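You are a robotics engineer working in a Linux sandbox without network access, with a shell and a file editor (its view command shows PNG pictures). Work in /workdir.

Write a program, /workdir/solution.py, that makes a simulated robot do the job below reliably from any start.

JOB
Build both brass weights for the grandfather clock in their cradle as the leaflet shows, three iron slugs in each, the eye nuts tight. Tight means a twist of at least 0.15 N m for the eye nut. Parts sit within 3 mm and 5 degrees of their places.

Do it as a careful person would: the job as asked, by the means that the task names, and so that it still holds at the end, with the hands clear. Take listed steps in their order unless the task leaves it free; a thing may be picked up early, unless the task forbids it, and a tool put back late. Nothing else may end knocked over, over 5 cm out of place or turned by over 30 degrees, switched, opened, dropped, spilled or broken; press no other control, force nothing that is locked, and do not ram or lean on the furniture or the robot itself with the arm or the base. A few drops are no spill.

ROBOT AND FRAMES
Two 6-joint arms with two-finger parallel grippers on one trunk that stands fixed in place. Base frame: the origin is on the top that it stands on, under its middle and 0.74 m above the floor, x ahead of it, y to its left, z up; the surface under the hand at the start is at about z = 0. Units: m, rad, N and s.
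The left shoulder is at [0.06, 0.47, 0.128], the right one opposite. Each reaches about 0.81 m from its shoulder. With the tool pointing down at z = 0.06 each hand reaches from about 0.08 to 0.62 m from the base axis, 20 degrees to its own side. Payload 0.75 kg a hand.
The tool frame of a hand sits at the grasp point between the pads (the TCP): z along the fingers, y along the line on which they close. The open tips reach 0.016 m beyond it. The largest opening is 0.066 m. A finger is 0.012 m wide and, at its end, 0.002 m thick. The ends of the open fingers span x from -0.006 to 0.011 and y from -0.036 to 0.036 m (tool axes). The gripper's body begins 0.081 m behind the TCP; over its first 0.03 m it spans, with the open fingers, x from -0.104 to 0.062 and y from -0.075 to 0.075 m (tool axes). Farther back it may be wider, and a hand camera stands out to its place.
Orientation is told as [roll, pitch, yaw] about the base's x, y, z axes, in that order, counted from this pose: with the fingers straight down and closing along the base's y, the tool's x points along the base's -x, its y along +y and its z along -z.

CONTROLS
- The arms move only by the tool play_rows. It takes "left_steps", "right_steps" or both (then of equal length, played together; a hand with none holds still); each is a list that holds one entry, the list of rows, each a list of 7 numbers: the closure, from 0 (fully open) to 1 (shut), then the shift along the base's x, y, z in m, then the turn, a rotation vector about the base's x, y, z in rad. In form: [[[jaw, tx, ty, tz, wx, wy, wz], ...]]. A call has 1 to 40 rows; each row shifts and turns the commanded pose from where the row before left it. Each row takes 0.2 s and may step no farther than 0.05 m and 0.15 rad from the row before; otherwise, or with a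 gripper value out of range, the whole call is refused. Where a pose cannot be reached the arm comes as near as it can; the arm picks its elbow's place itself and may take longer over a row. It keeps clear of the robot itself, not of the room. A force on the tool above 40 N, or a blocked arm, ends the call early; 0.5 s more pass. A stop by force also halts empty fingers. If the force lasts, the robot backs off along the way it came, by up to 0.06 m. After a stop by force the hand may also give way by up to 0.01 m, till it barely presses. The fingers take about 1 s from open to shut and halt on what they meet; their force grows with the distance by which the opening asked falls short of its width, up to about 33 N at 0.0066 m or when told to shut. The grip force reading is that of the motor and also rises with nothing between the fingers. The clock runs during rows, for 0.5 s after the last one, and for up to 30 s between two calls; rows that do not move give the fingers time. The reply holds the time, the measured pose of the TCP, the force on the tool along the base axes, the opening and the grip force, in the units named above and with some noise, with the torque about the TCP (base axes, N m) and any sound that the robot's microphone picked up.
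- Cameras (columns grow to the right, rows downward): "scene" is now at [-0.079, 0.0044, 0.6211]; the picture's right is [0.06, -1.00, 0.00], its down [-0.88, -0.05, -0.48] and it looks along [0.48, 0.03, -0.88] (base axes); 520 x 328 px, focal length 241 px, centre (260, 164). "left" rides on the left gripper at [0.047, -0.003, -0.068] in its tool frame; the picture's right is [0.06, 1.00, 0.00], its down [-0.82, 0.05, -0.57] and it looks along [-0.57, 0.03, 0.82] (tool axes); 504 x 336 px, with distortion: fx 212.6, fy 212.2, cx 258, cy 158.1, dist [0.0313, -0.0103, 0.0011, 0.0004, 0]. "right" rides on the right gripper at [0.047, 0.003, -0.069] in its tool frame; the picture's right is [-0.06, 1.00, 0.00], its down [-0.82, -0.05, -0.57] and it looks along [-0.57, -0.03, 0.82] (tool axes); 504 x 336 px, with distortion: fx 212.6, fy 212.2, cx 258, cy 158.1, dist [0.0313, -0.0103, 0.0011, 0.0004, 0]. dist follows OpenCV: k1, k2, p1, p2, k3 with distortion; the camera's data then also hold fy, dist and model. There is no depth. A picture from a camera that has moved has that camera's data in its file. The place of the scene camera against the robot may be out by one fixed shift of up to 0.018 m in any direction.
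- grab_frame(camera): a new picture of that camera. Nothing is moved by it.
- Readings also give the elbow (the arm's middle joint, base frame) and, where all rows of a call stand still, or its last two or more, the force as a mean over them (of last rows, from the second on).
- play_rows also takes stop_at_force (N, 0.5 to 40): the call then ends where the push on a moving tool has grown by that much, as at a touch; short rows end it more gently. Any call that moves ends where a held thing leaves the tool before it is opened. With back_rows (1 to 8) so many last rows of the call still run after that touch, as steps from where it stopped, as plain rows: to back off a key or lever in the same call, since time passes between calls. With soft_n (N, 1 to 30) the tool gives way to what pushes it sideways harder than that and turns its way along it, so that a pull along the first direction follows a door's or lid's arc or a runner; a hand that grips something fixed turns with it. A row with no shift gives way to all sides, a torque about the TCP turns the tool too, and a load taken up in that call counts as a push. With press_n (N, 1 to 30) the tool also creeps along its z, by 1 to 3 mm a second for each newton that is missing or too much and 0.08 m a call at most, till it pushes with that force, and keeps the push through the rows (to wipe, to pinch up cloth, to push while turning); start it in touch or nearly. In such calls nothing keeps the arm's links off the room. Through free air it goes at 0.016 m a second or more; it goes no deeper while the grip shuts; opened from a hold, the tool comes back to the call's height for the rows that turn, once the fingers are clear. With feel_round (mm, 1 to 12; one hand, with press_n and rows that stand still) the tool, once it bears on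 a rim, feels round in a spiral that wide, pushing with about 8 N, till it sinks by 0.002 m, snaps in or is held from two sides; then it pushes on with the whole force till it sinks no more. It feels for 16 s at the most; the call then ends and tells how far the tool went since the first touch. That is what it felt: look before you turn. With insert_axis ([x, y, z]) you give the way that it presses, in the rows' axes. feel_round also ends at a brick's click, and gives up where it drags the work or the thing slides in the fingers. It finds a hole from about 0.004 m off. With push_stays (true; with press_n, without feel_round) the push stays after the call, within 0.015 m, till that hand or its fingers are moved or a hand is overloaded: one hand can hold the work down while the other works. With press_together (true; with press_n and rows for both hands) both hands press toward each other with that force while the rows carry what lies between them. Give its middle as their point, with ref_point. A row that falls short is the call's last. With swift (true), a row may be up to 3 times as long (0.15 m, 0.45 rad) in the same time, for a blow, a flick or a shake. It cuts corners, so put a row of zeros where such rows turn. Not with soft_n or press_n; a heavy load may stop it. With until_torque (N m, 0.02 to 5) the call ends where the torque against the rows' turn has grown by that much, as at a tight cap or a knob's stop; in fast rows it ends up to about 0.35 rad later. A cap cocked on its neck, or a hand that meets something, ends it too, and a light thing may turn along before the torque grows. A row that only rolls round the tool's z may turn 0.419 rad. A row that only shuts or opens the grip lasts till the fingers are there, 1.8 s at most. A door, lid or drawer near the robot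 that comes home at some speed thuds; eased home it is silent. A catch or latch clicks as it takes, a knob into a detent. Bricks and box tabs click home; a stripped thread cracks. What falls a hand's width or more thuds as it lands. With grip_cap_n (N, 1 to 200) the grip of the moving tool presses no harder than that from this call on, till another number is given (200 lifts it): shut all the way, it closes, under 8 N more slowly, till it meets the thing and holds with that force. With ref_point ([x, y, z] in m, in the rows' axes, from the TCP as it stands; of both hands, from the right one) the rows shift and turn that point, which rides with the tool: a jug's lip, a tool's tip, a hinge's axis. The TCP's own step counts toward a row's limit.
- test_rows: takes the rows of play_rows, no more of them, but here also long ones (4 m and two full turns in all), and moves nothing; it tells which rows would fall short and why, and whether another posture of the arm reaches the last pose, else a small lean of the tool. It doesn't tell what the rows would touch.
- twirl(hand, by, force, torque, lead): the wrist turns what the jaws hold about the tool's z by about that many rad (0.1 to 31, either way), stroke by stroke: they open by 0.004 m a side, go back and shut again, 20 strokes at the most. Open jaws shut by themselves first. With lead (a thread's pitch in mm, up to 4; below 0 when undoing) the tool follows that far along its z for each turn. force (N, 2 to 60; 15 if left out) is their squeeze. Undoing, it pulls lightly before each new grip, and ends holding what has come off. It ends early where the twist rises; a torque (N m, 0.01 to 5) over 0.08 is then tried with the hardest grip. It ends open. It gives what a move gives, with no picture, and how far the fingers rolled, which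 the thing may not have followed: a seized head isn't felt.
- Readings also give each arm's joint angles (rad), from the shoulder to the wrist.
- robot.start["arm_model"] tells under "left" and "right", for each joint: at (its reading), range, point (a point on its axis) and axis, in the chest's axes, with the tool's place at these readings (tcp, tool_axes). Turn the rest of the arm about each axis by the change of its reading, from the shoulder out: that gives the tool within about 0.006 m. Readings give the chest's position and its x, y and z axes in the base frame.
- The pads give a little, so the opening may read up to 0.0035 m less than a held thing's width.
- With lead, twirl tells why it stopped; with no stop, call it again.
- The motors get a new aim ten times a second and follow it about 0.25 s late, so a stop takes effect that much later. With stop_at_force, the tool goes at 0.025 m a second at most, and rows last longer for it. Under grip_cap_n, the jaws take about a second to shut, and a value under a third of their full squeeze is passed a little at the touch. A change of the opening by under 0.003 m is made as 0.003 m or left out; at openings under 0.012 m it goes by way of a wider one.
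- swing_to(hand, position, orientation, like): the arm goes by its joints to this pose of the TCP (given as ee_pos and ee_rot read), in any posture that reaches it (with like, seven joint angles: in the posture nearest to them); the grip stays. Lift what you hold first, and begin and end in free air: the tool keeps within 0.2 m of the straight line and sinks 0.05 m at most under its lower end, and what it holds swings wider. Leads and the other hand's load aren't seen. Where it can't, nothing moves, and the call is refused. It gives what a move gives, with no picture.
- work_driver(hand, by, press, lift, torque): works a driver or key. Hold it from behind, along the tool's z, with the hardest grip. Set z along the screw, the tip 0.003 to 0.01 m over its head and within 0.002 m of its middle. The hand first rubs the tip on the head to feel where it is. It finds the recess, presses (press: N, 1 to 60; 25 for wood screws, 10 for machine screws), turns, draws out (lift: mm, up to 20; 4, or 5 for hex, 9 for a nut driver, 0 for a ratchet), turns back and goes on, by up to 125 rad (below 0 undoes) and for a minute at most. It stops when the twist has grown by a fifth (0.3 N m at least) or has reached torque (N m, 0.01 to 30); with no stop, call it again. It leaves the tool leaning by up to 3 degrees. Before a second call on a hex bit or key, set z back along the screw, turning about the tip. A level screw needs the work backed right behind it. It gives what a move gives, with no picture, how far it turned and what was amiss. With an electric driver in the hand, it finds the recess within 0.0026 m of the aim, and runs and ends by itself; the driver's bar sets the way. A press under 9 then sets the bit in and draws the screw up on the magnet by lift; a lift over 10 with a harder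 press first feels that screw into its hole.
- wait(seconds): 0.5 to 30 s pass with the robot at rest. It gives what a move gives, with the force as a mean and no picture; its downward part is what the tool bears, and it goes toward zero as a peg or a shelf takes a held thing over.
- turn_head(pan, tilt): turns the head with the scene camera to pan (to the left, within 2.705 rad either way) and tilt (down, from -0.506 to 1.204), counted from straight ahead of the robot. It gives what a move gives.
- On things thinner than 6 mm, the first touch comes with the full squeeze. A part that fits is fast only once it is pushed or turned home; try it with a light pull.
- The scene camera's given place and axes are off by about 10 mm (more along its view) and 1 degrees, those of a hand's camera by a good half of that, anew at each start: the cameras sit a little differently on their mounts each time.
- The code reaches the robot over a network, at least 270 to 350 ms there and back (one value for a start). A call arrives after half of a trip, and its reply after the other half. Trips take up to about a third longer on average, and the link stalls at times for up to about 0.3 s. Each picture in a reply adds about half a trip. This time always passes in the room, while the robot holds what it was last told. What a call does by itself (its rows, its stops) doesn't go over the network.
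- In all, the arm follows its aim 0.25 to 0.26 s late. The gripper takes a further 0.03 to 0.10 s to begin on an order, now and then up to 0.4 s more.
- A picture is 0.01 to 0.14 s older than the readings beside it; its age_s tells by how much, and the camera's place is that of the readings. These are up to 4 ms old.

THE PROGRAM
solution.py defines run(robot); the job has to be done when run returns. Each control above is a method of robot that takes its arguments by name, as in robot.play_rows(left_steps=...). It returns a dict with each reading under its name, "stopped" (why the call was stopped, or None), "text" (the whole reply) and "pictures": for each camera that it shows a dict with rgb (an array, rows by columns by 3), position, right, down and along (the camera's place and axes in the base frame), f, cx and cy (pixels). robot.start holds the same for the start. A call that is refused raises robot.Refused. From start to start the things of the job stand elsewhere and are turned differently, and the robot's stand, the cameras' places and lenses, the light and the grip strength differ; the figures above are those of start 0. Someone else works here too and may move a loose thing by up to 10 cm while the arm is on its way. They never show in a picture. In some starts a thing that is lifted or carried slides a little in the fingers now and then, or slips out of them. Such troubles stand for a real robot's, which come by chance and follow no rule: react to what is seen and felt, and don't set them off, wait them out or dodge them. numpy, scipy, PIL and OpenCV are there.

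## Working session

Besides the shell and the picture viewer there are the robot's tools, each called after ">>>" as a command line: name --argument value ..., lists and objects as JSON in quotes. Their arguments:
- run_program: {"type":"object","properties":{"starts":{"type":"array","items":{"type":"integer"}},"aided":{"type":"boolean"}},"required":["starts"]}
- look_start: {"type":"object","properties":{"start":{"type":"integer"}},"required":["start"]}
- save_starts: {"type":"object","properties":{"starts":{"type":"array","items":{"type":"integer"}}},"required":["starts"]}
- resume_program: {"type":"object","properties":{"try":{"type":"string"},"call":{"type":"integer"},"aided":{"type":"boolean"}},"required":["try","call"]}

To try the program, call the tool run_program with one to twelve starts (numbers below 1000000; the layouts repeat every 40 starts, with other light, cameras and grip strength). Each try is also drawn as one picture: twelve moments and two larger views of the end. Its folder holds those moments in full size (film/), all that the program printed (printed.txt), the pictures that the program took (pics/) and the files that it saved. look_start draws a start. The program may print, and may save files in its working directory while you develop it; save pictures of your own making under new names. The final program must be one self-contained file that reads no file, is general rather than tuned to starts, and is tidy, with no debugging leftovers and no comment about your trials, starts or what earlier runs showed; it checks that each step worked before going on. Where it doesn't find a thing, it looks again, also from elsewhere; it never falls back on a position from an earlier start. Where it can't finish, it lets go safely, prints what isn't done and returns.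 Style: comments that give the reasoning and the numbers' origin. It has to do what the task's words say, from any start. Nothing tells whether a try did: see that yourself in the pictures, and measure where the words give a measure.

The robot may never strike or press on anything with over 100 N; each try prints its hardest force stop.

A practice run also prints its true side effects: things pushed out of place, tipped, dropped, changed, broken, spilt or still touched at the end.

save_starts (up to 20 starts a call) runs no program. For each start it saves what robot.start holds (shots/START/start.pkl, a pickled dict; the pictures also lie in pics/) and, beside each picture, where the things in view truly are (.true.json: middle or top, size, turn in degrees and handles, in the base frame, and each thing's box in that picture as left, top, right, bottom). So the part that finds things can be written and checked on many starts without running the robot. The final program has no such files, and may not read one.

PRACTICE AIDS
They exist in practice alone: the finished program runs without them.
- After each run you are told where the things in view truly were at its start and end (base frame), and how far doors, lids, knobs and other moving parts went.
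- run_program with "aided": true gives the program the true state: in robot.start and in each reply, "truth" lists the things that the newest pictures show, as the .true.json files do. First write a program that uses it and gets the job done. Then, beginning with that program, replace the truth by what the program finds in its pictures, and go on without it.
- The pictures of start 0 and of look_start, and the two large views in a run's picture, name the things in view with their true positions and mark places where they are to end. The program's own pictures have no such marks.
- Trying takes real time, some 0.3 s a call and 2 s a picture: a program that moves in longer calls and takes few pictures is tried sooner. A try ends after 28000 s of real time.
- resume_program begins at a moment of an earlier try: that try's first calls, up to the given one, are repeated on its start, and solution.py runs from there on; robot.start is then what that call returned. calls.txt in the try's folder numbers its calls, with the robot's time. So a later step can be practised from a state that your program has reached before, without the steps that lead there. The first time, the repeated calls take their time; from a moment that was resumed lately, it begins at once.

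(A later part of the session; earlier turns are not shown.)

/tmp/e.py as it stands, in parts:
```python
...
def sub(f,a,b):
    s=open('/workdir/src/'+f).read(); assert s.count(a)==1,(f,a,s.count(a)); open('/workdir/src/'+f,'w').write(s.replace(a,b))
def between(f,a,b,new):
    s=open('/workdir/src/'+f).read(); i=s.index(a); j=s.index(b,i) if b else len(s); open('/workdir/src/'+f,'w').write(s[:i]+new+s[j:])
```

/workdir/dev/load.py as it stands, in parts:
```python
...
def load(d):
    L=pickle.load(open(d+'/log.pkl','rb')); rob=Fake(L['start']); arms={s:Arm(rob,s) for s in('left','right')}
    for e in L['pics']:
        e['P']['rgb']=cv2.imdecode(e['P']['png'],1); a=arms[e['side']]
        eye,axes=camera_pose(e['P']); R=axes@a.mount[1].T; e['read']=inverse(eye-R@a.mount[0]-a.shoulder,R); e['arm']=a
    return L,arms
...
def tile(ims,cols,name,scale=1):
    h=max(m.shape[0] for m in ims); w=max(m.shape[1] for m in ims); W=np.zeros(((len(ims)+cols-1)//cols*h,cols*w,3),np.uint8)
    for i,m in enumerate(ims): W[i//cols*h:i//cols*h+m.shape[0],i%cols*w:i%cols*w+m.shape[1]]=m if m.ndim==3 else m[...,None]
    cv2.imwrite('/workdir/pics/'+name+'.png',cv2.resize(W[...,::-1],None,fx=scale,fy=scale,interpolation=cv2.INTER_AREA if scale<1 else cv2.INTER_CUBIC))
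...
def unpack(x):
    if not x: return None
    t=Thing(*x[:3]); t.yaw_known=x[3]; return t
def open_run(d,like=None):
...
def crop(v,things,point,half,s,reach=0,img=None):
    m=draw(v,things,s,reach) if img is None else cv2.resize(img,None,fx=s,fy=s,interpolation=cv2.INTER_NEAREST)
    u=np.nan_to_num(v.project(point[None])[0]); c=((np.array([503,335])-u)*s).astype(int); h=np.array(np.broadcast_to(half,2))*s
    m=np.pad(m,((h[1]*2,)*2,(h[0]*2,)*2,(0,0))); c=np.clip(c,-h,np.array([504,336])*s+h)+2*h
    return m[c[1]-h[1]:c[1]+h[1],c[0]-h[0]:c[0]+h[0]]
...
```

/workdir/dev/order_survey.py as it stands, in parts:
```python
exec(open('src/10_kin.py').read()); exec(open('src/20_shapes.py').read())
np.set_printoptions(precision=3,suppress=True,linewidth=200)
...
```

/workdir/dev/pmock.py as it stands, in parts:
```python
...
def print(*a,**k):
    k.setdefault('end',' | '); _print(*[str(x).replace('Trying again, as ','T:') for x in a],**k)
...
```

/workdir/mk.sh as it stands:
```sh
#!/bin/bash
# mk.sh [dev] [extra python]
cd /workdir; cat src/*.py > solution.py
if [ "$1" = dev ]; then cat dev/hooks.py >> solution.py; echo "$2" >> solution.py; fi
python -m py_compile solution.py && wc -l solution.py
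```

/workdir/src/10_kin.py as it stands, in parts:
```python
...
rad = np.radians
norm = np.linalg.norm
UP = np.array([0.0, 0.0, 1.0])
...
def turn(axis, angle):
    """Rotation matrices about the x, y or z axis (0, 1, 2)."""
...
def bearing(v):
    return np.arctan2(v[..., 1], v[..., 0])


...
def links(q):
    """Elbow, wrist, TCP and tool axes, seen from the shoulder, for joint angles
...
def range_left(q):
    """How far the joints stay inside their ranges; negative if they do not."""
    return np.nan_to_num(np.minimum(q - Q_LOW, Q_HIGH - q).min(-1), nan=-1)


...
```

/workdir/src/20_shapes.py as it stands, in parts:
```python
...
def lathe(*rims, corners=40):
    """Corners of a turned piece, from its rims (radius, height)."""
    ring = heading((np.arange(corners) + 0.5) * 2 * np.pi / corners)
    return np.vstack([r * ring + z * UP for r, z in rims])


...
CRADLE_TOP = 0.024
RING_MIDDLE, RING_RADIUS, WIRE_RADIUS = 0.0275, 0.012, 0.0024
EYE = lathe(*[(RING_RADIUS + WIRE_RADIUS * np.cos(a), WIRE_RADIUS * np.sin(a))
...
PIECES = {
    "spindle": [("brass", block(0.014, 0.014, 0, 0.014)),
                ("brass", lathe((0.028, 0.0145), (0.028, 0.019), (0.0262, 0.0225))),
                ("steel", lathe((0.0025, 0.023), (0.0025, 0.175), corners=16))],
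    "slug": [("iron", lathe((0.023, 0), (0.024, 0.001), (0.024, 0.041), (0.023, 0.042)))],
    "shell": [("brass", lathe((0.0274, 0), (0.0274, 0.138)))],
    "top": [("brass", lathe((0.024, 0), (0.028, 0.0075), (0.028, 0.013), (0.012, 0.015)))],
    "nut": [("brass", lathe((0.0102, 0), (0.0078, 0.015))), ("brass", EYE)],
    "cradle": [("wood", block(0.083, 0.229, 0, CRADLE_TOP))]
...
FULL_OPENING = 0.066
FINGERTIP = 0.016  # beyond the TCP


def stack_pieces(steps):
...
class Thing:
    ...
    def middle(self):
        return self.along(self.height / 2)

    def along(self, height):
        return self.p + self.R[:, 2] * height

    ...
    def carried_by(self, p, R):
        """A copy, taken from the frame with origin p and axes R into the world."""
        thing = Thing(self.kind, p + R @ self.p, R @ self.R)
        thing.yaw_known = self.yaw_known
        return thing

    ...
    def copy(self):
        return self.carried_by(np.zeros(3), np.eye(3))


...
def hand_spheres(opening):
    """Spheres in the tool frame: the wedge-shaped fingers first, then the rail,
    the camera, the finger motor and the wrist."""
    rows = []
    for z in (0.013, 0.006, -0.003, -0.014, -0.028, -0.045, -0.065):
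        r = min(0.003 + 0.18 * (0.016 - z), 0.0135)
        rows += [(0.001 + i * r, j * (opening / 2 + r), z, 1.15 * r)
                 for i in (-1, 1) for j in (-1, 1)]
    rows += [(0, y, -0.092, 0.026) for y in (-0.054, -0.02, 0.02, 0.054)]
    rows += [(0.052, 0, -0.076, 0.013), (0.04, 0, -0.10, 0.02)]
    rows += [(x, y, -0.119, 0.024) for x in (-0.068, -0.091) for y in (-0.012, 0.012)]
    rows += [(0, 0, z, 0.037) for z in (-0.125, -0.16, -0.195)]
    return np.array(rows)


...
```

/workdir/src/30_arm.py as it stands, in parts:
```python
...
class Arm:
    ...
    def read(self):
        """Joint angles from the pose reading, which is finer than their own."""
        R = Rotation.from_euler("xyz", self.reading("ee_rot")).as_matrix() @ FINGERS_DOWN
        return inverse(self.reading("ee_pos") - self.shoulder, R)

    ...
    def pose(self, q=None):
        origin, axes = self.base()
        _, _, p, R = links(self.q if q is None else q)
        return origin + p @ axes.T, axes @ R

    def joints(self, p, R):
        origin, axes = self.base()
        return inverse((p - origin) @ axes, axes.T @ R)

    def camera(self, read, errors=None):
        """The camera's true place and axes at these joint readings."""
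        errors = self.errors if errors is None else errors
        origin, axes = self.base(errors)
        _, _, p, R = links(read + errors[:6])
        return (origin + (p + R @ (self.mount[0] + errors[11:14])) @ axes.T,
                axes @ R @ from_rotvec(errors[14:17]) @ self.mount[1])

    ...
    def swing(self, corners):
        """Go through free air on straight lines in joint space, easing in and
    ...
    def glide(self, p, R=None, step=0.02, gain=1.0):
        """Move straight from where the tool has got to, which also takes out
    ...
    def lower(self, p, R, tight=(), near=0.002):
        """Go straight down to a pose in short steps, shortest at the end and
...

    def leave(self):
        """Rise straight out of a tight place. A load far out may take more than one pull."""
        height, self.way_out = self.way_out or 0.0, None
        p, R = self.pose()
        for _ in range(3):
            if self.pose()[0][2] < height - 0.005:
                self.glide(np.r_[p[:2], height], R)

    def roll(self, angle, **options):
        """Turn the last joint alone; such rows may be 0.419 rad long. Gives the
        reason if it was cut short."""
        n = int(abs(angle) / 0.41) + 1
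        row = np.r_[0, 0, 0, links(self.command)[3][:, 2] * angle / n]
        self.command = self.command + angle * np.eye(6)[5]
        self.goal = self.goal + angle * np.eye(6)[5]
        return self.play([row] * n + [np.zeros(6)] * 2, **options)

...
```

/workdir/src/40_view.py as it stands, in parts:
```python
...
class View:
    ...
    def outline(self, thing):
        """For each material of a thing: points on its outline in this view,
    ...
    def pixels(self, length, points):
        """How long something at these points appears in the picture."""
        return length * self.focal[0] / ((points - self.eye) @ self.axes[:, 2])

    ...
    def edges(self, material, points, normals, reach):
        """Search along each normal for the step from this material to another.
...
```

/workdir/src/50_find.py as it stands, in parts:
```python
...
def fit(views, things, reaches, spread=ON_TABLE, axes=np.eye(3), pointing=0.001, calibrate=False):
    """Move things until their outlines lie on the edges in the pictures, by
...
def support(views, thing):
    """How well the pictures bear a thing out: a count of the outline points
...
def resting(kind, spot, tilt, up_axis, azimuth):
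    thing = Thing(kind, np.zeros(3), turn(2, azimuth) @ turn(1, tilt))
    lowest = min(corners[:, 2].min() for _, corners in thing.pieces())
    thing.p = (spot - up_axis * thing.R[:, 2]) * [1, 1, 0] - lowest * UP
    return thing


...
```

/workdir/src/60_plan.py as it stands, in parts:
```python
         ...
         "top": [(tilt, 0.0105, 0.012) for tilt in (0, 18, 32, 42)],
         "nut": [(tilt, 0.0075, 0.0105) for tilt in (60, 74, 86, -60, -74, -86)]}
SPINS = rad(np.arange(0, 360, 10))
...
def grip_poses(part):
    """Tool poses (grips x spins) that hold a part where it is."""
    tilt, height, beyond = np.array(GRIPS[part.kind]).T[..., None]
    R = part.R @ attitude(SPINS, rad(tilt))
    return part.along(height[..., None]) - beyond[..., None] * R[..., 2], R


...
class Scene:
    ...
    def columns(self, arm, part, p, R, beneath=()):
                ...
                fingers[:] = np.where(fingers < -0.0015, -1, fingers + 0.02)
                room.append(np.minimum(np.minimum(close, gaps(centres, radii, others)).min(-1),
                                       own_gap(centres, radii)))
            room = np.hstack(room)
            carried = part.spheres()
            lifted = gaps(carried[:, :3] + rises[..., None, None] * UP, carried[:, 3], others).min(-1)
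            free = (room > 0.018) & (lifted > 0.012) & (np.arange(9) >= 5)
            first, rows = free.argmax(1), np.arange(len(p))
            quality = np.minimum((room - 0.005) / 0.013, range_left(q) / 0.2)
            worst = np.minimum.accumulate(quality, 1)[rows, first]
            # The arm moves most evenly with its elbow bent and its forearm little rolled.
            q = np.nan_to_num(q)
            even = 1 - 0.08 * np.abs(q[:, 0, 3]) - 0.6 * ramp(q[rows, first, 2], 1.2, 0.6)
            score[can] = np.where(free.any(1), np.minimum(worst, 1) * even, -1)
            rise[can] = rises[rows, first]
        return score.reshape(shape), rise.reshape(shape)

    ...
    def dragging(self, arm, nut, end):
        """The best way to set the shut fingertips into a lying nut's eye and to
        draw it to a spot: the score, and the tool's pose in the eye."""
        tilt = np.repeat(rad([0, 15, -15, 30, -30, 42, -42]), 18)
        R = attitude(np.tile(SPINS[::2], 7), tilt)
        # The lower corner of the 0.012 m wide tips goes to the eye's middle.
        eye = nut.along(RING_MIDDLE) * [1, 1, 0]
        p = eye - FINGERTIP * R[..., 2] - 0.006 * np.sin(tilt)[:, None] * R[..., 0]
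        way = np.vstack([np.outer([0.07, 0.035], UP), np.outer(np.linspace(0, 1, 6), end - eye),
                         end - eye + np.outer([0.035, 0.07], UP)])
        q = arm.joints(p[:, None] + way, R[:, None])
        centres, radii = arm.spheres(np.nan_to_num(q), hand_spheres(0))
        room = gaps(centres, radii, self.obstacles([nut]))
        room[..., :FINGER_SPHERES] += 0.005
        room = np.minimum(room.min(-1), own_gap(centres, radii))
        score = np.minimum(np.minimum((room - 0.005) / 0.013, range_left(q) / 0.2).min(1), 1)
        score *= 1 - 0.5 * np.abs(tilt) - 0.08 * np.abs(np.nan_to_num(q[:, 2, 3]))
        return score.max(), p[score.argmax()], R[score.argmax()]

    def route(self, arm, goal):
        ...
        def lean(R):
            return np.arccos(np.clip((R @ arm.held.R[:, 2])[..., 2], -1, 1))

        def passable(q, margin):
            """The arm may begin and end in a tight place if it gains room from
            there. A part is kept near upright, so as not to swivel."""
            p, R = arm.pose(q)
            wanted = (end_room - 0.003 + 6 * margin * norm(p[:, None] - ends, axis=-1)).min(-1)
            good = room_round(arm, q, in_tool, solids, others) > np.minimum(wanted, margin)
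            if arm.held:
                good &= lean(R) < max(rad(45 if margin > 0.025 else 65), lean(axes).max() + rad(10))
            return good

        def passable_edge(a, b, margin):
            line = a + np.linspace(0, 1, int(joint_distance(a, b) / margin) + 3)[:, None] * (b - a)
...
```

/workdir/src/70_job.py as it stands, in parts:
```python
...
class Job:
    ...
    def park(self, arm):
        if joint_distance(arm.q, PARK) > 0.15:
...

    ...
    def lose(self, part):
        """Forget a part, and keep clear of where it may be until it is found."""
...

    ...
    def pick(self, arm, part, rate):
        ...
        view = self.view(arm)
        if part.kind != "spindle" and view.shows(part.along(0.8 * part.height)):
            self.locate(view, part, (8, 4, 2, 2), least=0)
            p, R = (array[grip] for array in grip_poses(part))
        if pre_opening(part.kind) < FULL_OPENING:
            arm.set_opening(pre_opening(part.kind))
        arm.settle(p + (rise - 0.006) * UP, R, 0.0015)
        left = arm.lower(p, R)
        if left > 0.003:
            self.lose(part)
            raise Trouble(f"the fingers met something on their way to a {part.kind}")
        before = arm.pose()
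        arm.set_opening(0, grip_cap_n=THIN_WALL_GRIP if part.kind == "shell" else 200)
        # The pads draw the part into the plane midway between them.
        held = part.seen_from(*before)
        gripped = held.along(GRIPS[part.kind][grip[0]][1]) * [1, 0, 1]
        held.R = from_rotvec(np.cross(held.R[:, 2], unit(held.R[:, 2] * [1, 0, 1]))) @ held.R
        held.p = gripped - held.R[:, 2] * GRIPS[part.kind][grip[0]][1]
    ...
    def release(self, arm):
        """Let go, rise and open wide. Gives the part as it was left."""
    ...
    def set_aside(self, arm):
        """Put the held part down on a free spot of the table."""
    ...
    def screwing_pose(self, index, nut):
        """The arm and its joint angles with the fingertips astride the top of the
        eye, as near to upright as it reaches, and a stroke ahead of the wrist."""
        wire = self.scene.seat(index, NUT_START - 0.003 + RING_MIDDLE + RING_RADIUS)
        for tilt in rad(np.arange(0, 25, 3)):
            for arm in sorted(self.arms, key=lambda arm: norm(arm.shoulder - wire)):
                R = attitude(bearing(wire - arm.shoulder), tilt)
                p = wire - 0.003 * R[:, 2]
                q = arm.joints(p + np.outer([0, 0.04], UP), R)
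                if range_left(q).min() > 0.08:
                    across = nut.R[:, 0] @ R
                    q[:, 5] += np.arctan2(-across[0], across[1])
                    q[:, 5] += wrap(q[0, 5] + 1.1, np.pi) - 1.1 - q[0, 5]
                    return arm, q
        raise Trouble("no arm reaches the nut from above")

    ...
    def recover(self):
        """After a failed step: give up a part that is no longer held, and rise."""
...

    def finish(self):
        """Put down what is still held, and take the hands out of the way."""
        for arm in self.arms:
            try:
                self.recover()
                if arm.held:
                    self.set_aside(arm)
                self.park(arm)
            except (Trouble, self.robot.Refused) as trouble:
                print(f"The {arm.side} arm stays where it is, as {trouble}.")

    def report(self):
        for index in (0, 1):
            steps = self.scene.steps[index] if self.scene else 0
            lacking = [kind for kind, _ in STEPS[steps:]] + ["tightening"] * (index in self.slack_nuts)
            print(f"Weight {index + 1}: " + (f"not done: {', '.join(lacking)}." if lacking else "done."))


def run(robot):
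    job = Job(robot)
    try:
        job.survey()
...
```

```bash
cd /workdir && cat > /tmp/n1.py <<'EOF'
exec(open('dev/load.py').read())
L=open_run('032_start76')
for e in L['pics'][:30]:
    for t in e['truth'] or []:
        if t['name']=='eye nut': print(t); break
    else: continue
    break
print(L.keys())
for k in L:
    if k not in('pics','start','checks','view','views','arms'): print(k,type(L[k]),len(L[k]))
EOF
OMP_NUM_THREADS=1 python /tmp/n1.py; cat dev/hooks.py; grep -n -i "nut" runs/032_start76/diag.txt | head -30
```

```text
{'name': 'eye nut', 'centre': [0.44, -0.236, 0.006], 'size': [0.029, 0.021, 0.042], 'yaw': 9.0, 'tilt': 103, 'foot_top_z': [-0.008, 0.021]}
dict_keys(['start', 'pics', 'events', 'checks', 'moves', 'view', 'views', 'arms'])
events <class 'list'> 81
moves <class 'list'> 621


# ---- dev only
import pickle, time, traceback, sys
np.set_printoptions(precision=4, suppress=True, linewidth=220)
DIAG = open('diag.txt', 'w')
class Recorder:
    def __init__(s, robot):
        s.robot, s.start, s.Refused = robot, robot.start, robot.Refused
        s.last = robot.start; s.n = 0; s.pics = []; s.truth = robot.start.get('truth'); s.tag = ''; s.events = []; s.checks = {}; s.moves = []; s.extra = {}
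    def __getattr__(s, name):
        def call(**kw):
            r = getattr(s.robot, name)(**kw); s.n += 1
            if r.get('truth') is not None: s.truth = r['truth']
            if name == 'grab_frame':
                P = dict(r['pictures'][kw['camera']]); P['png'] = cv2.imencode('.png', P.pop('rgb'))[1]
                s.pics.append(dict(side=kw['camera'], P=P, call=s.n, tag=s.tag, truth=r.get('truth')))
            else:
                s.last = r
                if r.get('stopped'): diag('STOP', r['stopped'][:150])
                t = r.get('text', '')
                for line in t.split('\n'):
                    if any(w in line for w in ('sound', 'thud', 'click', 'crack', 'short')): diag('TEXT', line[:160])
            return r
        return call
    def save(s):
        st = {k: v for k, v in s.start.items() if k != 'pictures'}
        st['pictures'] = {c: {k: v for k, v in P.items() if k != 'rgb'} for c, P in s.start.get('pictures', {}).items()}
        pickle.dump(dict(start=st, pics=s.pics, events=s.events, checks=s.checks, moves=s.moves, **s.extra), open('log.pkl', 'wb'))
REC = None
def diag(*a): print(REC.n, int(REC.last.get('clock', 0)), *a, file=DIAG, flush=True)
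def mm(v): return np.round(np.asarray(v) * 1000, 1).tolist()
_KIND = {'weight spindle': 'spindle', 'iron slug': 'slug', 'brass shell': 'shell', 'brass top': 'top', 'eye nut': 'nut'}
def versus(t, views):
    c = [x for v in views for x in REC.pics[v.number]['truth'] or [] if _KIND.get(x['name']) == t.kind]
    if not c: return ''
    x = min(c[::-1], key=lambda x: norm(np.array(x['centre']) - t.middle))
    return 'err %s tilt %.1f/%s yaw %.1f/%s' % (mm(t.middle - x['centre']), np.degrees(np.arccos(min(1, t.R[2, 2]))), x['tilt'], np.degrees(bearing(t.R[:, 0])), x['yaw'])
def pack(t): return t and (t.kind, t.p.copy(), t.R.copy(), t.yaw_known)
def unpack(x):
    if not x: return None
    t = Thing(*x[:3]); t.yaw_known = x[3]; return t
def packv(views): return [(v.number, v.screens) for v in views]
def hook(owner, name):
    def deco(f):
        old = getattr(owner, name) if owner else globals()[name]
        def new(*a, **k): return f(old, *a, **k)
        setattr(owner, name, new) if owner else globals().__setitem__(name, new)
    return deco
@hook(Job, 'view')
def _(old, job, arm):
    v = old(job, arm); v.number = len(REC.pics) - 1; return v
@hook(None, 'support')
def _(old, views, t):
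    r = old(views, t); fn = sys._getframe(3).f_code.co_name if sys._getframe(2).f_code.co_name == 'new' else sys._getframe(2).f_code.co_name
    if fn in ('measure', 'locate', 'in_place', 'inspect'):
        diag('  ', fn, t.kind, mm(t.p), 'sup %.0f %.2f' % r, 'pics', [v.number for v in views], versus(t, views)); REC.events.append((fn, packv(views), pack(t)))
    return r
@hook(Job, 'measure')
def _(old, job, arm, views, references=()):
    before = arm.held.copy(); REC.events.append(('before', packv(views), pack(before.carried_by(*arm.pose())), arm.pose(), [pack(t) for t in references]))
    r = old(job, arm, views, references)
    diag('   in hand moved', mm(arm.held.middle - before.middle), np.degrees(to_rotvec(arm.held.R @ before.R.T)).round(1), 'refs', [mm(a.along(a.height) - b.along(b.height)) for a, b in zip(r, references)]); return r
@hook(None, 'fit_held')
def _(old, views, *a):
    r = old(views, *a); diag('   measure', r[1].kind, mm(r[1].p), 'share %.2f' % r[0], 'pics', [v.number for v in views], versus(r[1], views)); REC.events.append(('measure', packv(views), pack(r[1]))); return r
@hook(None, 'boss_yaw')
def _(old, views, t):
    REC.events.append(('boss', packv(views), pack(t))); y = old(views, t); u = t.copy(); u.R = u.R @ turn(2, y); diag('   boss', versus(u, views)); return y
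@hook(Arm, 'lower')
def _(old, arm, p, R, *a, **k):
    n = REC.n; arm.trace = []; t0 = arm.trailing(); left = old(arm, p, R, *a, **k); e = arm.pose()[0] - p
    diag('   lower', arm.side, 'give %.2f' % (1000 * arm.give()), 'left', mm(left), 'err', mm(e), 'calls', REC.n - n, ' '.join('%.1f:%.1f,%.1f/%.0f' % (*(1000 * (x - p))[[2, 0, 1]], 1000 * (t - t0)) for x, t in arm.trace)); arm.trace = None; return left
@hook(Arm, 'glide')
def _(old, arm, *a, **k):
    old(arm, *a, **k)
    if getattr(arm, 'trace', None) is not None: arm.trace.append((arm.pose()[0], arm.trailing()))
@hook(Arm, 'play')
def _(old, arm, rows, **k):
    r = old(arm, rows, **k); REC.moves.append((REC.n, arm.side, arm.command.copy(), arm.goal.copy(), arm.q, arm.held and arm.held.kind, arm.jaw, float(arm.reading('opening')), np.r_[arm.reading('ft_force'), arm.reading('wrist_torque')])); return r
@hook(Arm, 'roll')
def _(old, arm, angle, **k):
    r = old(arm, angle, **k); diag('   roll %.2f q6 %.2f twist %.2f open %.4f' % (angle, arm.q[5], arm.twist(), arm.reading('opening')), mm(arm.pose()[0] - arm.pose(arm.goal)[0])); return r
def _tell(name):
    @hook(Job, name)
    def _(old, job, *a):
        diag(name.upper(), *[getattr(x, 'side', None) or (x.kind + str(mm(x.p)) if isinstance(x, Thing) else x if isinstance(x, int) else '') for x in a])
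        try: return old(job, *a)
        except Trouble as e: diag('TROUBLE', e); raise
for _n in ('pick', 'put_on', 'relay', 'drag', 'search', 'set_aside', 'tighten', 'recover', 'find_boss'): _tell(_n)
@hook(Job, 'release')
def _(old, job, arm):
    h = arm.held; diag('   release', h.kind, 'finger tilt %.0f' % np.degrees(np.arccos(-h.R[2, 2])), 'open', float(arm.reading('opening')), 'q', arm.q.round(2)); return old(job, arm)
def checkpoint(job):
    s = job.scene
    REC.checks[REC.n] = dict(fix=[pack(t) for t in s.fixtures], loose=[pack(t) for t in s.loose], steps=list(s.steps), ground=s.ground, slack={i: pack(t) for i, t in job.slack_nuts.items()},
        arms=[dict(held=pack(a.held), table=a.lens.table, free=np.packbits(a.lens.free), **{k: copy.deepcopy(getattr(a, k)) for k in ('errors', 'jaw', 'mount', 'way_out', 'command', 'goal', 'trim', 'sliding', 'trail')},
                   reply={k: v for k, v in a.reply.items() if k not in ('pictures', 'text', 'truth', 'arm_model')}) for a in job.arms])
    diag('CHECKPOINT', s.steps)
for _n in ('advance', 'tighten'):
    @hook(Job, _n)
    def _(old, job, *a): checkpoint(job); return old(job, *a)
def restore(robot, C):
    job = Job.__new__(Job); job.robot = robot; job.arms = []
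    for side, d in zip(('left', 'right'), C['arms']):
        a = Arm.__new__(Arm); a.robot, a.side, a.shoulder = robot, side, np.array([0.06, 0.47 if side == 'left' else -0.47, 0.128])
        for k in ('errors', 'jaw', 'mount', 'way_out', 'command', 'goal', 'trim', 'sliding', 'reply'): setattr(a, k, d[k])
        a.trail = d.get('trail', [PARK]); a.held = unpack(d['held']); a.lens = Lens.__new__(Lens); a.lens.table = d['table']; a.lens.free = np.unpackbits(d['free'])[:336 * 504].reshape(336, 504) > 0; job.arms.append(a)
    job.arms[0].other, job.arms[1].other = job.arms[::-1]
    job.scene = Scene([unpack(t) for t in C['fix']], [unpack(t) for t in C['loose']], np.ones(GRID.shape[:2], bool)); job.scene.ground = C['ground']
    for i in (0, 1): job.scene.set_steps(i, C['steps'][i])
    job.slack_nuts = {i: unpack(t) for i, t in C['slack'].items()}; job.last_seen = np.zeros(3); job.setbacks = 0
    return job
@hook(Job, 'survey')
def _(old, job):
    old(job); s = job.scene; T = [x for e in REC.pics for x in e['truth'] or []]
    diag('SURVEY', len(s.loose), 'missing', s.missing(), 'cradle', mm(s.cradle.p), 'cpu %.0f' % time.process_time())
    if T: diag('   errs', [(t.kind, mm(min((t.middle - x['centre'] for x in T if _KIND.get(x['name']) == t.kind), key=norm, default=0))) for t in s.loose])
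RESUME = None
_run = run
def run(robot):
    global REC
    REC = robot = Recorder(robot)
    try:
        if not RESUME: return _run(robot)
        job = restore(robot, pickle.load(open('/workdir/runs/%s/log.pkl' % RESUME[0], 'rb'))['checks'][RESUME[1]])
        try: job.build()
        except Trouble as e: print('Giving up', e)
        job.finish(); job.report()
    except Exception: print(traceback.format_exc()[-1500:])
    finally: robot.save(); print('clock', robot.last.get('clock'), 'calls', robot.n, 'cpu %.0f' % time.process_time())
2:54 115    errs [('shell', [-0.0, 4.0, -0.0]), ('shell', [-2.7, 1.0, 0.0]), ('spindle', [-2.2, 4.5, 0.5]), ('top', [0.2, 2.3, -0.5]), ('top', [0.6, 0.8, -0.5]), ('spindle', [-5.8, 3.1, 0.5]), ('nut', [-1.3, 2.0, 0.6]), ('nut', [-6.8, 4.0, 0.6]), ('slug', [-3.7, 2.8, 0.0]), ('slug', [-4.4, 2.9, -0.0]), ('slug', [-5.9, 3.2, 0.0]), ('slug', [-4.3, 2.1, -0.0]), ('slug', [-4.4, 1.5, -0.0]), ('slug', [-6.3, 2.8, -0.0])]
4:54 115 RELAY nut[524.6, -321.5, 11.3] 
5:54 115 DRAG nut[524.6, -321.5, 11.3] 
6:56 139    locate nut [526.3, -319.6, 11.3] sup 32 0.86 pics [24] err [0.1, 3.8, 0.6] tilt 103.0/103 yaw -72.5/-163.0
10:81 183 RELAY nut[433.6, -211.6, 11.3] 
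11:81 183 DRAG nut[433.6, -211.6, 11.3] 
12:83 194    locate nut [435.1, -212.9, 11.3] sup 22 0.74 pics [28] err [-2.8, 2.9, 0.6] tilt 103.0/103 yaw 96.0/9.0
163:645 1201 RELAY nut[503.2, -375.0, 11.3]
164:645 1201 PICK right nut[503.2, -375.0, 11.3] 
165:648 1211    locate nut [502.8, -374.9, 11.3] sup 31 0.85 pics [118] err [-0.9, 3.5, 0.6] tilt 103.0/103 yaw -88.0/-180.0
166:650 1218    locate nut [502.2, -374.2, 11.3] sup 39 0.89 pics [119] err [-0.3, 4.2, 0.6] tilt 103.0/103 yaw -91.3/-180.0
170:665 1245    release nut finger tilt 86 open 0.0199 q [ 1.2   0.45  1.71 -0.26  1.19 -0.78]
172:668 1251 PICK right nut[252.8, -125.2, 11.3] 
173:670 1253    locate nut [250.7, -126.3, 11.3] sup 36 0.88 pics [120] err [-1.8, 1.7, 0.6] tilt 103.0/103 yaw -62.3/-150.0
174:672 1261    locate nut [251.6, -128.2, 11.3] sup 30 0.49 pics [121] err [-0.9, -0.2, 0.6] tilt 103.0/103 yaw -62.3/-150.0
176:684 1277 TROUBLE the fingers met something on their way to a nut
180:692 1293 PICK right nut[251.3, -126.5, 11.3] 
181:694 1296    locate nut [249.8, -127.0, 11.3] sup 31 0.84 pics [125] err [-2.3, 1.3, 0.6] tilt 103.0/103 yaw -63.4/-150.0
182:696 1305    locate nut [251.8, -128.2, 11.3] sup 41 0.88 pics [126] err [-1.8, -0.8, 0.6] tilt 103.0/103 yaw -58.5/-150.0
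184:706 1319 TROUBLE the fingers met something on their way to a nut
188:713 1337 PICK right nut[479.1, -271.3, 11.3] 
189:716 1353    locate nut [478.6, -269.1, 11.3] sup 27 0.78 pics [130] err [-2.2, 5.9, 0.6] tilt 103.0/103 yaw 101.9/16.0
190:718 1356    locate nut [479.1, -269.0, 11.3] sup 37 0.73 pics [131] err [-1.7, 6.0, 0.6] tilt 103.0/103 yaw 102.0/16.0
192:729 1371 TROUBLE the fingers met something on their way to a nut
196:737 1386 PICK right nut[478.4, -271.2, 11.3] 
197:739 1397    locate nut [476.7, -269.5, 11.3] sup 19 0.78 pics [135] err [-2.4, 6.0, 0.6] tilt 103.0/103 yaw 106.9/16.0
198:741 1400    locate nut [478.5, -269.2, 11.3] sup 47 0.87 pics [136] err [-1.2, 6.2, 0.6] tilt 103.0/103 yaw 104.8/16.0
200:751 1413 TROUBLE the fingers met something on their way to a nut
204:758 1432 PICK right nut[250.9, -126.7, 11.3] 
205:760 1440    locate nut [251.4, -128.9, 11.3] sup 6 0.15 pics [140] err [1.0, 0.1, 0.6] tilt 103.0/103 yaw -68.6/-150.0
```

```bash
cd /workdir && cat > /tmp/n2.py <<'EOF'
exec(open('dev/load.py').read())
ims=[]
for run in ('032_start76','032_start57','032_start73'):
    L=open_run(run); k=0
    for ev in L['events']:
        if ev[0]=='locate' and ev[2][0]=='nut':
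            v=L['views'](ev[1])[0]; t=unpack(ev[2])
            if norm(v.eye-t.middle)<0.14 and k<4:
                k+=1; print(run,v.number,round(norm(v.eye-t.middle),3))
                ims.append(crop(v,[t],t.middle,50,3,reach=0))
tile(ims[:8],4,'dbg')
EOF
OMP_NUM_THREADS=1 python /tmp/n2.py
```

```text
032_start76 119 0.132
032_start76 121 0.1
032_start76 126 0.099
032_start76 131 0.097
032_start57 124 0.113
032_start57 131 0.127
032_start57 133 0.12
032_start73 127 0.105
032_start73 137 0.123
032_start73 143 0.102
```

View /workdir/pics/dbg.png

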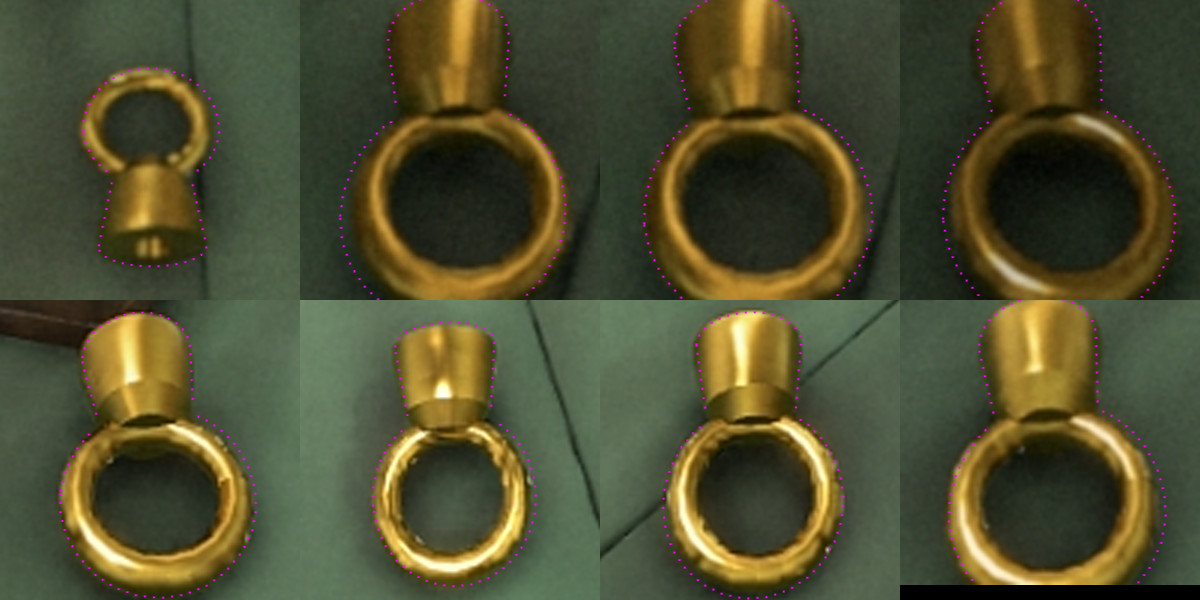

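```bash
cd /workdir && cat > /tmp/n3.py <<'EOF'
exec(open('dev/load.py').read())
cases=[]
for run in ('032_start76','032_start57','032_start73','032_start47','032_start51','032_start82'):
    L=open_run(run); k=0
    for ev in L['events']:
        if ev[0]=='locate' and ev[2][0]=='nut' and k<7:
            k+=1; cases.append((L['views'](ev[1]),unpack(ev[2])))
print(len(cases))
def setshape(r0,h1,r2,h2,mid,R,w):
    global EYE
    EYE=lathe(*[(R+w*np.cos(a),w*np.sin(a)) for a in rad([-75,-38,0,38,75])],corners=28)@turn(1,np.pi/2)+mid*UP
    PIECES['nut']=[('brass',lathe((r0,0),(r0,h1),(r2,h2))),('brass',EYE)]
def score(x,verbose=False):
    setshape(*(np.array(x)/1000)); tot=0; n=0; sh=[]
    for V,t in cases:
        g=resting('nut',t.along(0.018),rad(103),0.018,bearing(t.R[:,2]))
        for v in V: v.eye,v.axes=v.arm.camera(v.read)
        fit(V,[g],(6,4,2,2),pointing=0.0003)
        for v in V:
            for mat,X,nn in v.outline(g):
                miss,s=v.edges(mat,X,nn,4); mm=miss/v.pixels(0.001,X)
                tot+=(s*np.exp(-(mm/0.5)**2)).sum()/len(X); 
        sh.append(support(V,g)[1])
    return tot/len(cases),np.mean(sh),np.min(sh),g.middle[2]
x=np.array([10.0,9.5,7,15,27.5,11.8,2.2]); best=score(x); print(x,best)
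for step in (0.4,0.2,0.2):
    for i in range(7):
        for sg in (1,-1):
            ok=False
            while True:
                y=x.copy(); y[i]+=sg*step*(3 if i in(1,2,3) else 1); s=score(y)
                if s[0]>best[0]: x,best,ok=y,s,True
                else: break
            if ok: break
    print(x,np.round(best,4),flush=True)
EOF
OMP_NUM_THREADS=1 timeout 550 python /tmp/n3.py
```

```text
38
[10.   9.5  7.  15.  27.5 11.8  2.2] (np.float64(0.6890158603195397), np.float64(0.7429277787834738), np.float64(-0.3231233390872439), np.float64(0.007192865824280293))
[10.   4.7  7.  16.2 27.5 11.4  2.2] [ 0.8256  0.7706 -0.335   0.0063]
[10.2  2.9  7.  16.2 27.7 11.4  2.2] [ 0.8632  0.7806 -0.3228  0.0063]
[10.4  2.9  7.  16.2 27.3 11.4  2.2] [ 0.8779  0.7808 -0.3006  0.0063]
```

```bash
cd /workdir && cat src/10_kin.py; cat dev/pmock.py; grep -n "STOP\|TROUBLE" runs/032_start53/diag.txt | head -20; grep -n "STOP\|TROUBLE" runs/032_start47/diag.txt | head
```

```text
import copy
from collections import Counter

import cv2
import numpy as np
from scipy import ndimage
from scipy.sparse.csgraph import dijkstra
from scipy.spatial.transform import Rotation

rad = np.radians
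norm = np.linalg.norm
UP = np.array([0.0, 0.0, 1.0])
RANDOM = np.random.default_rng(0)


class Trouble(Exception):
    """A step did not work; the caller looks again and retries or gives up."""


# ---------------------------------------------------------------- kinematics
# Link lengths follow from robot.start["arm_model"]. Joints: waist, shoulder,
# elbow, forearm roll, wrist pitch, wrist roll.
UPPER_ARM = np.array([0.05955, 0.0, 0.3])
FOREARM = 0.3
HAND = 0.1998
# The ranges less a margin for the offsets of the readings. The elbow stays bent
# and the wrist pitch above 0.3 rad, as the arm cannot follow rows through a
# singular posture. Within this box every straight line in joint space is safe.
Q_LOW = np.array([-2.6, -1.7, 0.55, -2.8, 0.32, -2.85])
Q_HIGH = np.array([2.6, 1.15, 2.95, 2.8, 2.08, 2.85])
FINGERS_DOWN = np.diag([-1.0, 1.0, -1.0])


def turn(axis, angle):
    """Rotation matrices about the x, y or z axis (0, 1, 2)."""
    angle = np.asarray(angle, float)
    i, j = (axis + 1) % 3, (axis + 2) % 3
    m = np.zeros(angle.shape + (3, 3))
    m[..., axis, axis] = 1
    m[..., i, i] = m[..., j, j] = np.cos(angle)
    m[..., j, i] = np.sin(angle)
    m[..., i, j] = -m[..., j, i]
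    return m


def from_rotvec(w):
    return Rotation.from_rotvec(w).as_matrix()


def to_rotvec(R):
    return Rotation.from_matrix(R).as_rotvec()


def heading(azimuth):
    azimuth = np.asarray(azimuth, float)
    return np.stack([np.cos(azimuth), np.sin(azimuth), 0 * azimuth], -1)


def bearing(v):
    return np.arctan2(v[..., 1], v[..., 0])


def wrap(angle, period=2 * np.pi):
    return (angle + period / 2) % period - period / 2


def unit(v):
    return v / np.maximum(norm(v, axis=-1, keepdims=True), 1e-12)


def attitude(azimuth, tilt):
    """Tool axes with the fingers tilted from straight down toward an azimuth.
    They close level; with a positive tilt the camera is on the under side."""
    return turn(2, azimuth) @ turn(1, -np.asarray(tilt, float)) @ FINGERS_DOWN


def links(q):
    """Elbow, wrist, TCP and tool axes, seen from the shoulder, for joint angles
    of shape (..., 6)."""
    R = turn(2, q[..., 0]) @ turn(1, q[..., 1])
    elbow = R @ UPPER_ARM
    R = R @ turn(1, q[..., 2])
    wrist = elbow + FOREARM * R[..., 2]
    R = R @ turn(2, q[..., 3]) @ turn(1, q[..., 4]) @ turn(2, q[..., 5])
    return elbow, wrist, wrist + HAND * R[..., 2], R


def inverse(p, R):
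    """Joint angles (elbow up, wrist pitch positive); NaN out of reach."""
    w = p - HAND * R[..., 2]
    d, upper = norm(w, axis=-1), norm(UPPER_ARM)
    lean = np.arctan2(norm(w[..., :2], axis=-1), w[..., 2])
    with np.errstate(invalid="ignore"):
        first = lean - np.arccos((upper**2 + d**2 - FOREARM**2) / (2 * upper * d))
        second = lean + np.arccos((FOREARM**2 + d**2 - upper**2) / (2 * FOREARM * d))
    lift = first - np.arctan2(UPPER_ARM[0], UPPER_ARM[2])
    M = np.swapaxes(turn(2, bearing(w)) @ turn(1, second), -1, -2) @ R
    return np.stack([bearing(w), lift, second - lift,
                     np.arctan2(M[..., 1, 2], M[..., 0, 2]),
                     np.arccos(np.clip(M[..., 2, 2], -1, 1)),
                     np.arctan2(M[..., 2, 1], -M[..., 2, 0])], -1)


def range_left(q):
    """How far the joints stay inside their ranges; negative if they do not."""
    return np.nan_to_num(np.minimum(q - Q_LOW, Q_HIGH - q).min(-1), nan=-1)


def joint_distance(a, b):
    return norm((a - b) * [1, 1, 1, 0.5, 0.5, 0.3], axis=-1)


def rotation_angle(Ra, Rb):
    return np.arccos(np.clip(((Ra * Rb).sum((-1, -2)) - 1) / 2, -1, 1))
# planning-only mock: perfect arms, no pictures
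exec(open('dev/load.py').read())
sys.path.insert(0,'.'); from tools_truth import things as tt
import os,traceback
src=open('dev/mock.py').read(); exec(src[src.index('def layout'):src.index("if __name__")])
UNCARRIED=(0,0); FRICTION=FRICTION*0
for k in WEIGHT: WEIGHT[k]=0
def survey(self):
    for a in self.arms: a.swing([PARK])
    c=self.robot.fix[0].p; g=GRID
    self.scene=Scene([t.copy() for t in self.robot.fix],[t.copy() for t in self.robot.parts],(g[...,0]>-.2)&(g[...,0]<c[0]+.45)&(np.abs(g[...,1])<.7))
Job.survey=survey
class V:
    def shows(s,*a): return False
Job.view=lambda j,a:V()
Job.locate=lambda *a,**k:None
Job.measure=lambda j,a,v,r=():r
Job.confirm=lambda *a:None
def search(j):
    j.scene.loose=[t.copy() for t in j.robot.parts if gaps(t.middle[None],np.zeros(1),j.scene.cradle.solids()[:1])[0]>0.004 and t.p[2]<0.028]; j.scene.doubtful=[]
Job.search=search
boss_yaw=lambda v,t:RANDOM.uniform(-.78,.78)
Job.tighten_=Job.tighten
def tighten(j,i):
    arm,(lo,hi)=j.screwing_pose(i,j.slack_nuts[i]); j.park(arm.other); j.go(arm,hi); del j.slack_nuts[i]
Job.tighten=tighten
if hasattr(Job,'inspect'): Job.inspect=lambda j:None
Mock.pic=lambda s,k:(lambda p,R:dict(position=p+R@s.mount[0],**dict(zip(('right','down','along'),(R@s.mount[1]).T))))(*s.pose[k])
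NOWAY=[0]
_r=Scene.route
def route(s,a,g):
    w=_r(s,a,g); NOWAY[0]+=w is None; return w
Scene.route=route
MOST_SETBACKS=2
for name in ('relay','drag'):
    def wrapf(f,name=name):
        def g(self,*a):
            r=f(self,*a)
            if r: print('%s %s@%d'%(name[0],a[0].kind[:3],min(self.scene.steps)),end=';')
            return r
        return g
    setattr(Job,name,wrapf(getattr(Job,name)))
Job.report=lambda j:print(' ->',j.scene.steps,end='')
_print=print
def print(*a,**k):
    k.setdefault('end',' | '); _print(*[str(x).replace('Trying again, as ','T:') for x in a],**k)
if __name__=='__main__':
  for n in map(int,sys.argv[1:]):
    if layout(n) is None or len(layout(n)[1])<14: _print(n,'incomplete'); continue
    t0=time.time(); m=Mock(n); print('L',n,end=' '); NOWAY[0]=0
    try: run(m)
    except Exception: traceback.print_exc()
    _print('  clock',int(m.clock),'cpu',int(time.time()-t0),'noway',NOWAY[0],'worst',m.worst[0],flush=True)
67:279 562 TROUBLE the slug stuck 5 mm above its place
96:371 716 STOP stopped in row 3 (right hand): the force on the tool passed its limit at 40 N (the readings are from after the stop); the commanded pose is now the me
97:372 717 TROUBLE the right arm was stopped: stopped in row 3 (right hand): the force on the tool passed its limit at 40 N (the readings are from after the stop); the commanded pose is now the measured one
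99:374 721 STOP stopped in row 3 (right hand): the arm was blocked; the commanded pose is now the measured one
100:375 722 TROUBLE the right arm was stopped: stopped in row 3 (right hand): the arm was blocked; the commanded pose is now the measured one
102:377 725 STOP stopped in row 3 (right hand): the force on the tool passed its limit at 40 N (the readings are from after the stop); the commanded pose is now the me
103:378 726 TROUBLE the right arm was stopped: stopped in row 3 (right hand): the force on the tool passed its limit at 40 N (the readings are from after the stop); the commanded pose is now the measured one
105:380 728 STOP stopped in row 3 (right hand): the force on the tool passed its limit at 40 N (the readings are from after the stop); the commanded pose is now the me
106:381 729 TROUBLE the right arm was stopped: stopped in row 3 (right hand): the force on the tool passed its limit at 40 N (the readings are from after the stop); the commanded pose is now the measured one
108:384 734 STOP stopped in row 2 (right hand): the force on the tool passed its limit at 40 N (the readings are from after the stop); the commanded pose is now the me
109:385 735 TROUBLE the right arm was stopped: stopped in row 2 (right hand): the force on the tool passed its limit at 40 N (the readings are from after the stop); the commanded pose is now the measured one
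113:388 740 STOP stopped in row 5 (right hand): the force on the tool passed its limit at 46 N (the readings are from after the stop); the commanded pose is now the me
114:389 741 TROUBLE the right arm was stopped: stopped in row 5 (right hand): the force on the tool passed its limit at 46 N (the readings are from after the stop); the commanded pose is now the measured one
116:389 741 TROUBLE a pose is out of the right arm's reach
118:389 741 TROUBLE a pose is out of the right arm's reach
7:56 149 TROUBLE a nut is not where it was
8:56 149 TROUBLE a nut is not where it was
83:347 694 STOP stopped in row 3 (right hand): the force on the tool passed its limit at 40 N (the readings are from after the stop); the commanded pose is now the me
84:348 695 TROUBLE the right arm was stopped: stopped in row 3 (right hand): the force on the tool passed its limit at 40 N (the readings are from after the stop); the commanded pose is now the measured one
86:350 698 STOP stopped in row 3 (right hand): the arm was blocked; the commanded pose is now the measured one
87:351 699 TROUBLE the right arm was stopped: stopped in row 3 (right hand): the arm was blocked; the commanded pose is now the measured one
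112:435 849 STOP stopped in row 3 (right hand): the force on the tool passed its limit at 40 N (the readings are from after the stop); the commanded pose is now the me
113:436 850 TROUBLE the right arm was stopped: stopped in row 3 (right hand): the force on the tool passed its limit at 40 N (the readings are from after the stop); the commanded pose is now the measured one
115:438 853 STOP stopped in row 3 (right hand): the force on the tool passed its limit at 40 N (the readings are from after the stop); the commanded pose is now the me
116:439 854 TROUBLE the right arm was stopped: stopped in row 3 (right hand): the force on the tool passed its limit at 40 N (the readings are from after the stop); the commanded pose is now the measured one
```

```bash
cd /workdir && python - <<'EOF'
exec(open('/tmp/e.py').read())
# nut shape
sub('20_shapes.py','0.0275, 0.012, 0.0024','0.0275, 0.0114, 0.0022')
sub('20_shapes.py','lathe((0.0102, 0), (0.0078, 0.015))','lathe((0.0103, 0), (0.0103, 0.003), (0.007, 0.016))')
sub('70_job.py','NUT_START - 0.003 + RING_MIDDLE','NUT_START - 0.0025 + RING_MIDDLE')
# pad middle
sub('20_shapes.py','FINGERTIP = 0.016  # beyond the TCP\n','FINGERTIP = 0.016  # beyond the TCP\nPAD_MIDDLE = 0.003  # beside the TCP, along the tool\'s x\n')
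sub('20_shapes.py','(0.001 + i * r,','(PAD_MIDDLE + i * r,')
sub('60_plan.py','- beyond[..., None] * R[..., 2], R','- beyond[..., None] * R[..., 2] - PAD_MIDDLE * R[..., 0], R')
sub('60_plan.py','0.006 * np.sin(tilt)[:, None] * R[..., 0]','(PAD_MIDDLE + 0.006 * np.sin(tilt))[:, None] * R[..., 0]')
sub('60_plan.py','(tilt, 0.0075, 0.0105)','(tilt, 0.0072, 0.0115)')
# strength
sub('10_kin.py','def joint_distance(a, b):','''def strength_left(q):
    """The shoulder bears about equal weights at the elbow, the wrist and the TCP
    when a slug is held. Its motor gives out where their levers add up to 1.47 m.
    Gives how far they stay under 1.42 m."""
    return np.nan_to_num(1.42 - sum(norm(point[..., :2], axis=-1) for point in links(q)[:3]), nan=-1)


def joint_distance(a, b):''')
sub('60_plan.py','''range_left(q) / 0.2)
            worst''','''range_left(q) / 0.2)
            if part.kind == "slug":
                quality = np.minimum(quality, strength_left(q) / 0.06)
            worst''')
sub('60_plan.py','''lean(axes).max() + rad(10))
''','''lean(axes).max() + rad(10))
            if arm.held and arm.held.kind == "slug":
                good &= strength_left(q) > min(strength_left(start), 0) - 0.01
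''')
between('30_arm.py','    def leave(self):','    def roll(self','''    def leave(self):
        """Rise straight out of a tight place, or by the shoulder where the arm is
        too short for that. A load far out may take more than one pull."""
        height, self.way_out = self.way_out or 0.0, None
        p, R = self.pose()
        above = np.r_[p[:2], height]
        for _ in range(3):
            if (lacking := height - self.pose()[0][2]) < 0.005:
                break
            if np.isfinite(self.joints(above, R)).all():
                self.glide(above, R)
            else:
                self.swing([self.q - lacking / norm((p - self.shoulder)[:2]) * np.eye(6)[1]])

''')
sub('70_job.py','''        if left > 0.003:
            self.lose(part)''','''        if left > 0.004:
            self.lose(part)''')
between('70_job.py','    def finish(self):','    def report(self):','''    def finish(self):
        """Put down what is still held, and take the hands out of the way. If no
        free spot can be reached, the part is set down on what is under it."""
        for arm in self.arms:
            for last_try in (False, False, False, True):
                try:
                    self.recover()
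                    if arm.held and last_try:
                        p, R = arm.pose()
                        arm.way_out = p[2]
                        arm.lower(p - arm.held.carried_by(p, R).p[2] * UP, R)
                        self.release(arm)
                    elif arm.held:
                        self.set_aside(arm)
                    self.park(arm)
                    break
                except (Trouble, self.robot.Refused) as trouble:
                    print(f"The {arm.side} arm is not clear yet, as {trouble}.")
                    self.setbacks += 1

''')
EOF
(OMP_NUM_THREADS=1 python dev/pmock.py $(seq 0 2 39) > /tmp/pa.txt 2>&1 &) ; OMP_NUM_THREADS=1 python dev/pmock.py $(seq 1 2 39) > /tmp/pb.txt 2>&1; sleep 20; cat /tmp/pa.txt /tmp/pb.txt | cut -c1-230
```

```text
L 0 r nut@6; -> [7, 7]  clock 993 cpu 11 noway 0 worst 0.0073
L 2 r slu@0; -> [7, 7]  clock 1000 cpu 11 noway 0 worst 0.0147
L 4 r slu@0; -> [7, 7]  clock 956 cpu 10 noway 0 worst 0.0169
L 6  -> [7, 7]  clock 937 cpu 9 noway 0 worst 0.0086
L 8 r slu@0;d nut@5;r nut@5;r nut@6; -> [7, 7]  clock 1087 cpu 19 noway 0 worst 0.0107
L 10 d nut@0;r nut@0; -> [7, 7]  clock 962 cpu 11 noway 0 worst 0.009
L 12 r she@0;r nut@0; -> [7, 7]  clock 1004 cpu 12 noway 0 worst 0.0162
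L 14  -> [7, 7]  clock 978 cpu 10 noway 0 worst 0.0108
L 16 d nut@0;r nut@0; -> [7, 7]  clock 1006 cpu 12 noway 0 worst 0.0147
18 incomplete
L 20 d nut@0;r nut@0; -> [7, 7]  clock 970 cpu 11 noway 0 worst 0.0137
L 22 r slu@0; -> [7, 7]  clock 959 cpu 10 noway 0 worst 0.013
L 24  -> [7, 7]  clock 988 cpu 10 noway 0 worst 0.0129
L 26  -> [7, 7]  clock 947 cpu 11 noway 0 worst 0.0182
L 28 r slu@0;d nut@0;r nut@0;r nut@6; -> [7, 7]  clock 1072 cpu 15 noway 0 worst 0.0102
L 30 r nut@0; -> [7, 7]  clock 964 cpu 12 noway 0 worst 0.0182
L 32 r she@0;d nut@0;r nut@0;d nut@0;r nut@0; -> [7, 7]  clock 1030 cpu 13 noway 0 worst 0.0133
L 34 r slu@2;r slu@3; -> [7, 7]  clock 964 cpu 10 noway 0 worst 0.0166
L 36 d nut@0;r nut@0;d nut@0;r nut@0;r slu@3;d nut@4;r nut@4; -> [7, 7]  clock 1068 cpu 15 noway 0 worst 0.0159
L 38 d nut@0;r nut@0; -> [7, 7]  clock 1005 cpu 11 noway 0 worst 0.0096
L 1 r nut@6; -> [7, 7]  clock 981 cpu 10 noway 0 worst 0.0083
L 3 r nut@6; -> [7, 7]  clock 995 cpu 18 noway 0 worst 0.0176
L 5 d nut@0;r nut@0;r slu@2;r slu@3; -> [7, 7]  clock 1037 cpu 11 noway 0 worst 0.0109
L 7 d nut@0;r nut@0;r slu@2;r slu@3; -> [7, 7]  clock 1051 cpu 12 noway 0 worst 0.0167
L 9 r spi@0;r slu@3;r nut@6; -> [7, 7]  clock 1176 cpu 18 noway 0 worst 0.0079
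L 11 d nut@0;r nut@0;r nut@0; -> [7, 7]  clock 1045 cpu 12 noway 0 worst 0.0098
L 13 d nut@0;r nut@0;d nut@0;r nut@0;r slu@2;r slu@3;r nut@6;r nut@6; -> [7, 7]  clock 1163 cpu 16 noway 0 worst 0.013
L 15 r top@5; -> [7, 7]  clock 978 cpu 9 noway 0 worst 0.0137
L 17 d nut@4;r nut@4;r nut@6; -> [7, 7]  clock 1048 cpu 24 noway 0 worst 0.0167
L 19 d nut@0;r nut@0; -> [7, 7]  clock 1037 cpu 12 noway 0 worst 0.0167
L 21  -> [7, 7]  clock 959 cpu 11 noway 0 worst 0.0117
L 23  -> [7, 7]  clock 916 cpu 9 noway 0 worst 0.0137
L 25 d nut@0;r nut@0;r nut@0; -> [7, 7]  clock 1077 cpu 14 noway 0 worst 0.0151
L 27 r she@0;r nut@6; -> [7, 7]  clock 1029 cpu 12 noway 0 worst 0.0073
L 29  -> [7, 7]  clock 1024 cpu 12 noway 0 worst 0.0096
L 31 r slu@0;r she@4; -> [7, 7]  clock 1040 cpu 12 noway 0 worst 0.0184
L 33 r slu@0;r nut@6; -> [7, 7]  clock 1002 cpu 11 noway 0 worst 0.0167
L 35 d nut@0;r nut@0;r she@4;r nut@6; -> [7, 7]  clock 1054 cpu 12 noway 0 worst 0.0147
L 37  -> [7, 7]  clock 938 cpu 11 noway 0 worst 0.0114
L 39 r slu@3;r nut@6; -> [7, 7]  clock 1013 cpu 10 noway 0 worst 0.0127
```

```bash
cd /workdir && ./mk.sh dev "MOST_SETBACKS = 6"
```

```text
2081 solution.py
```

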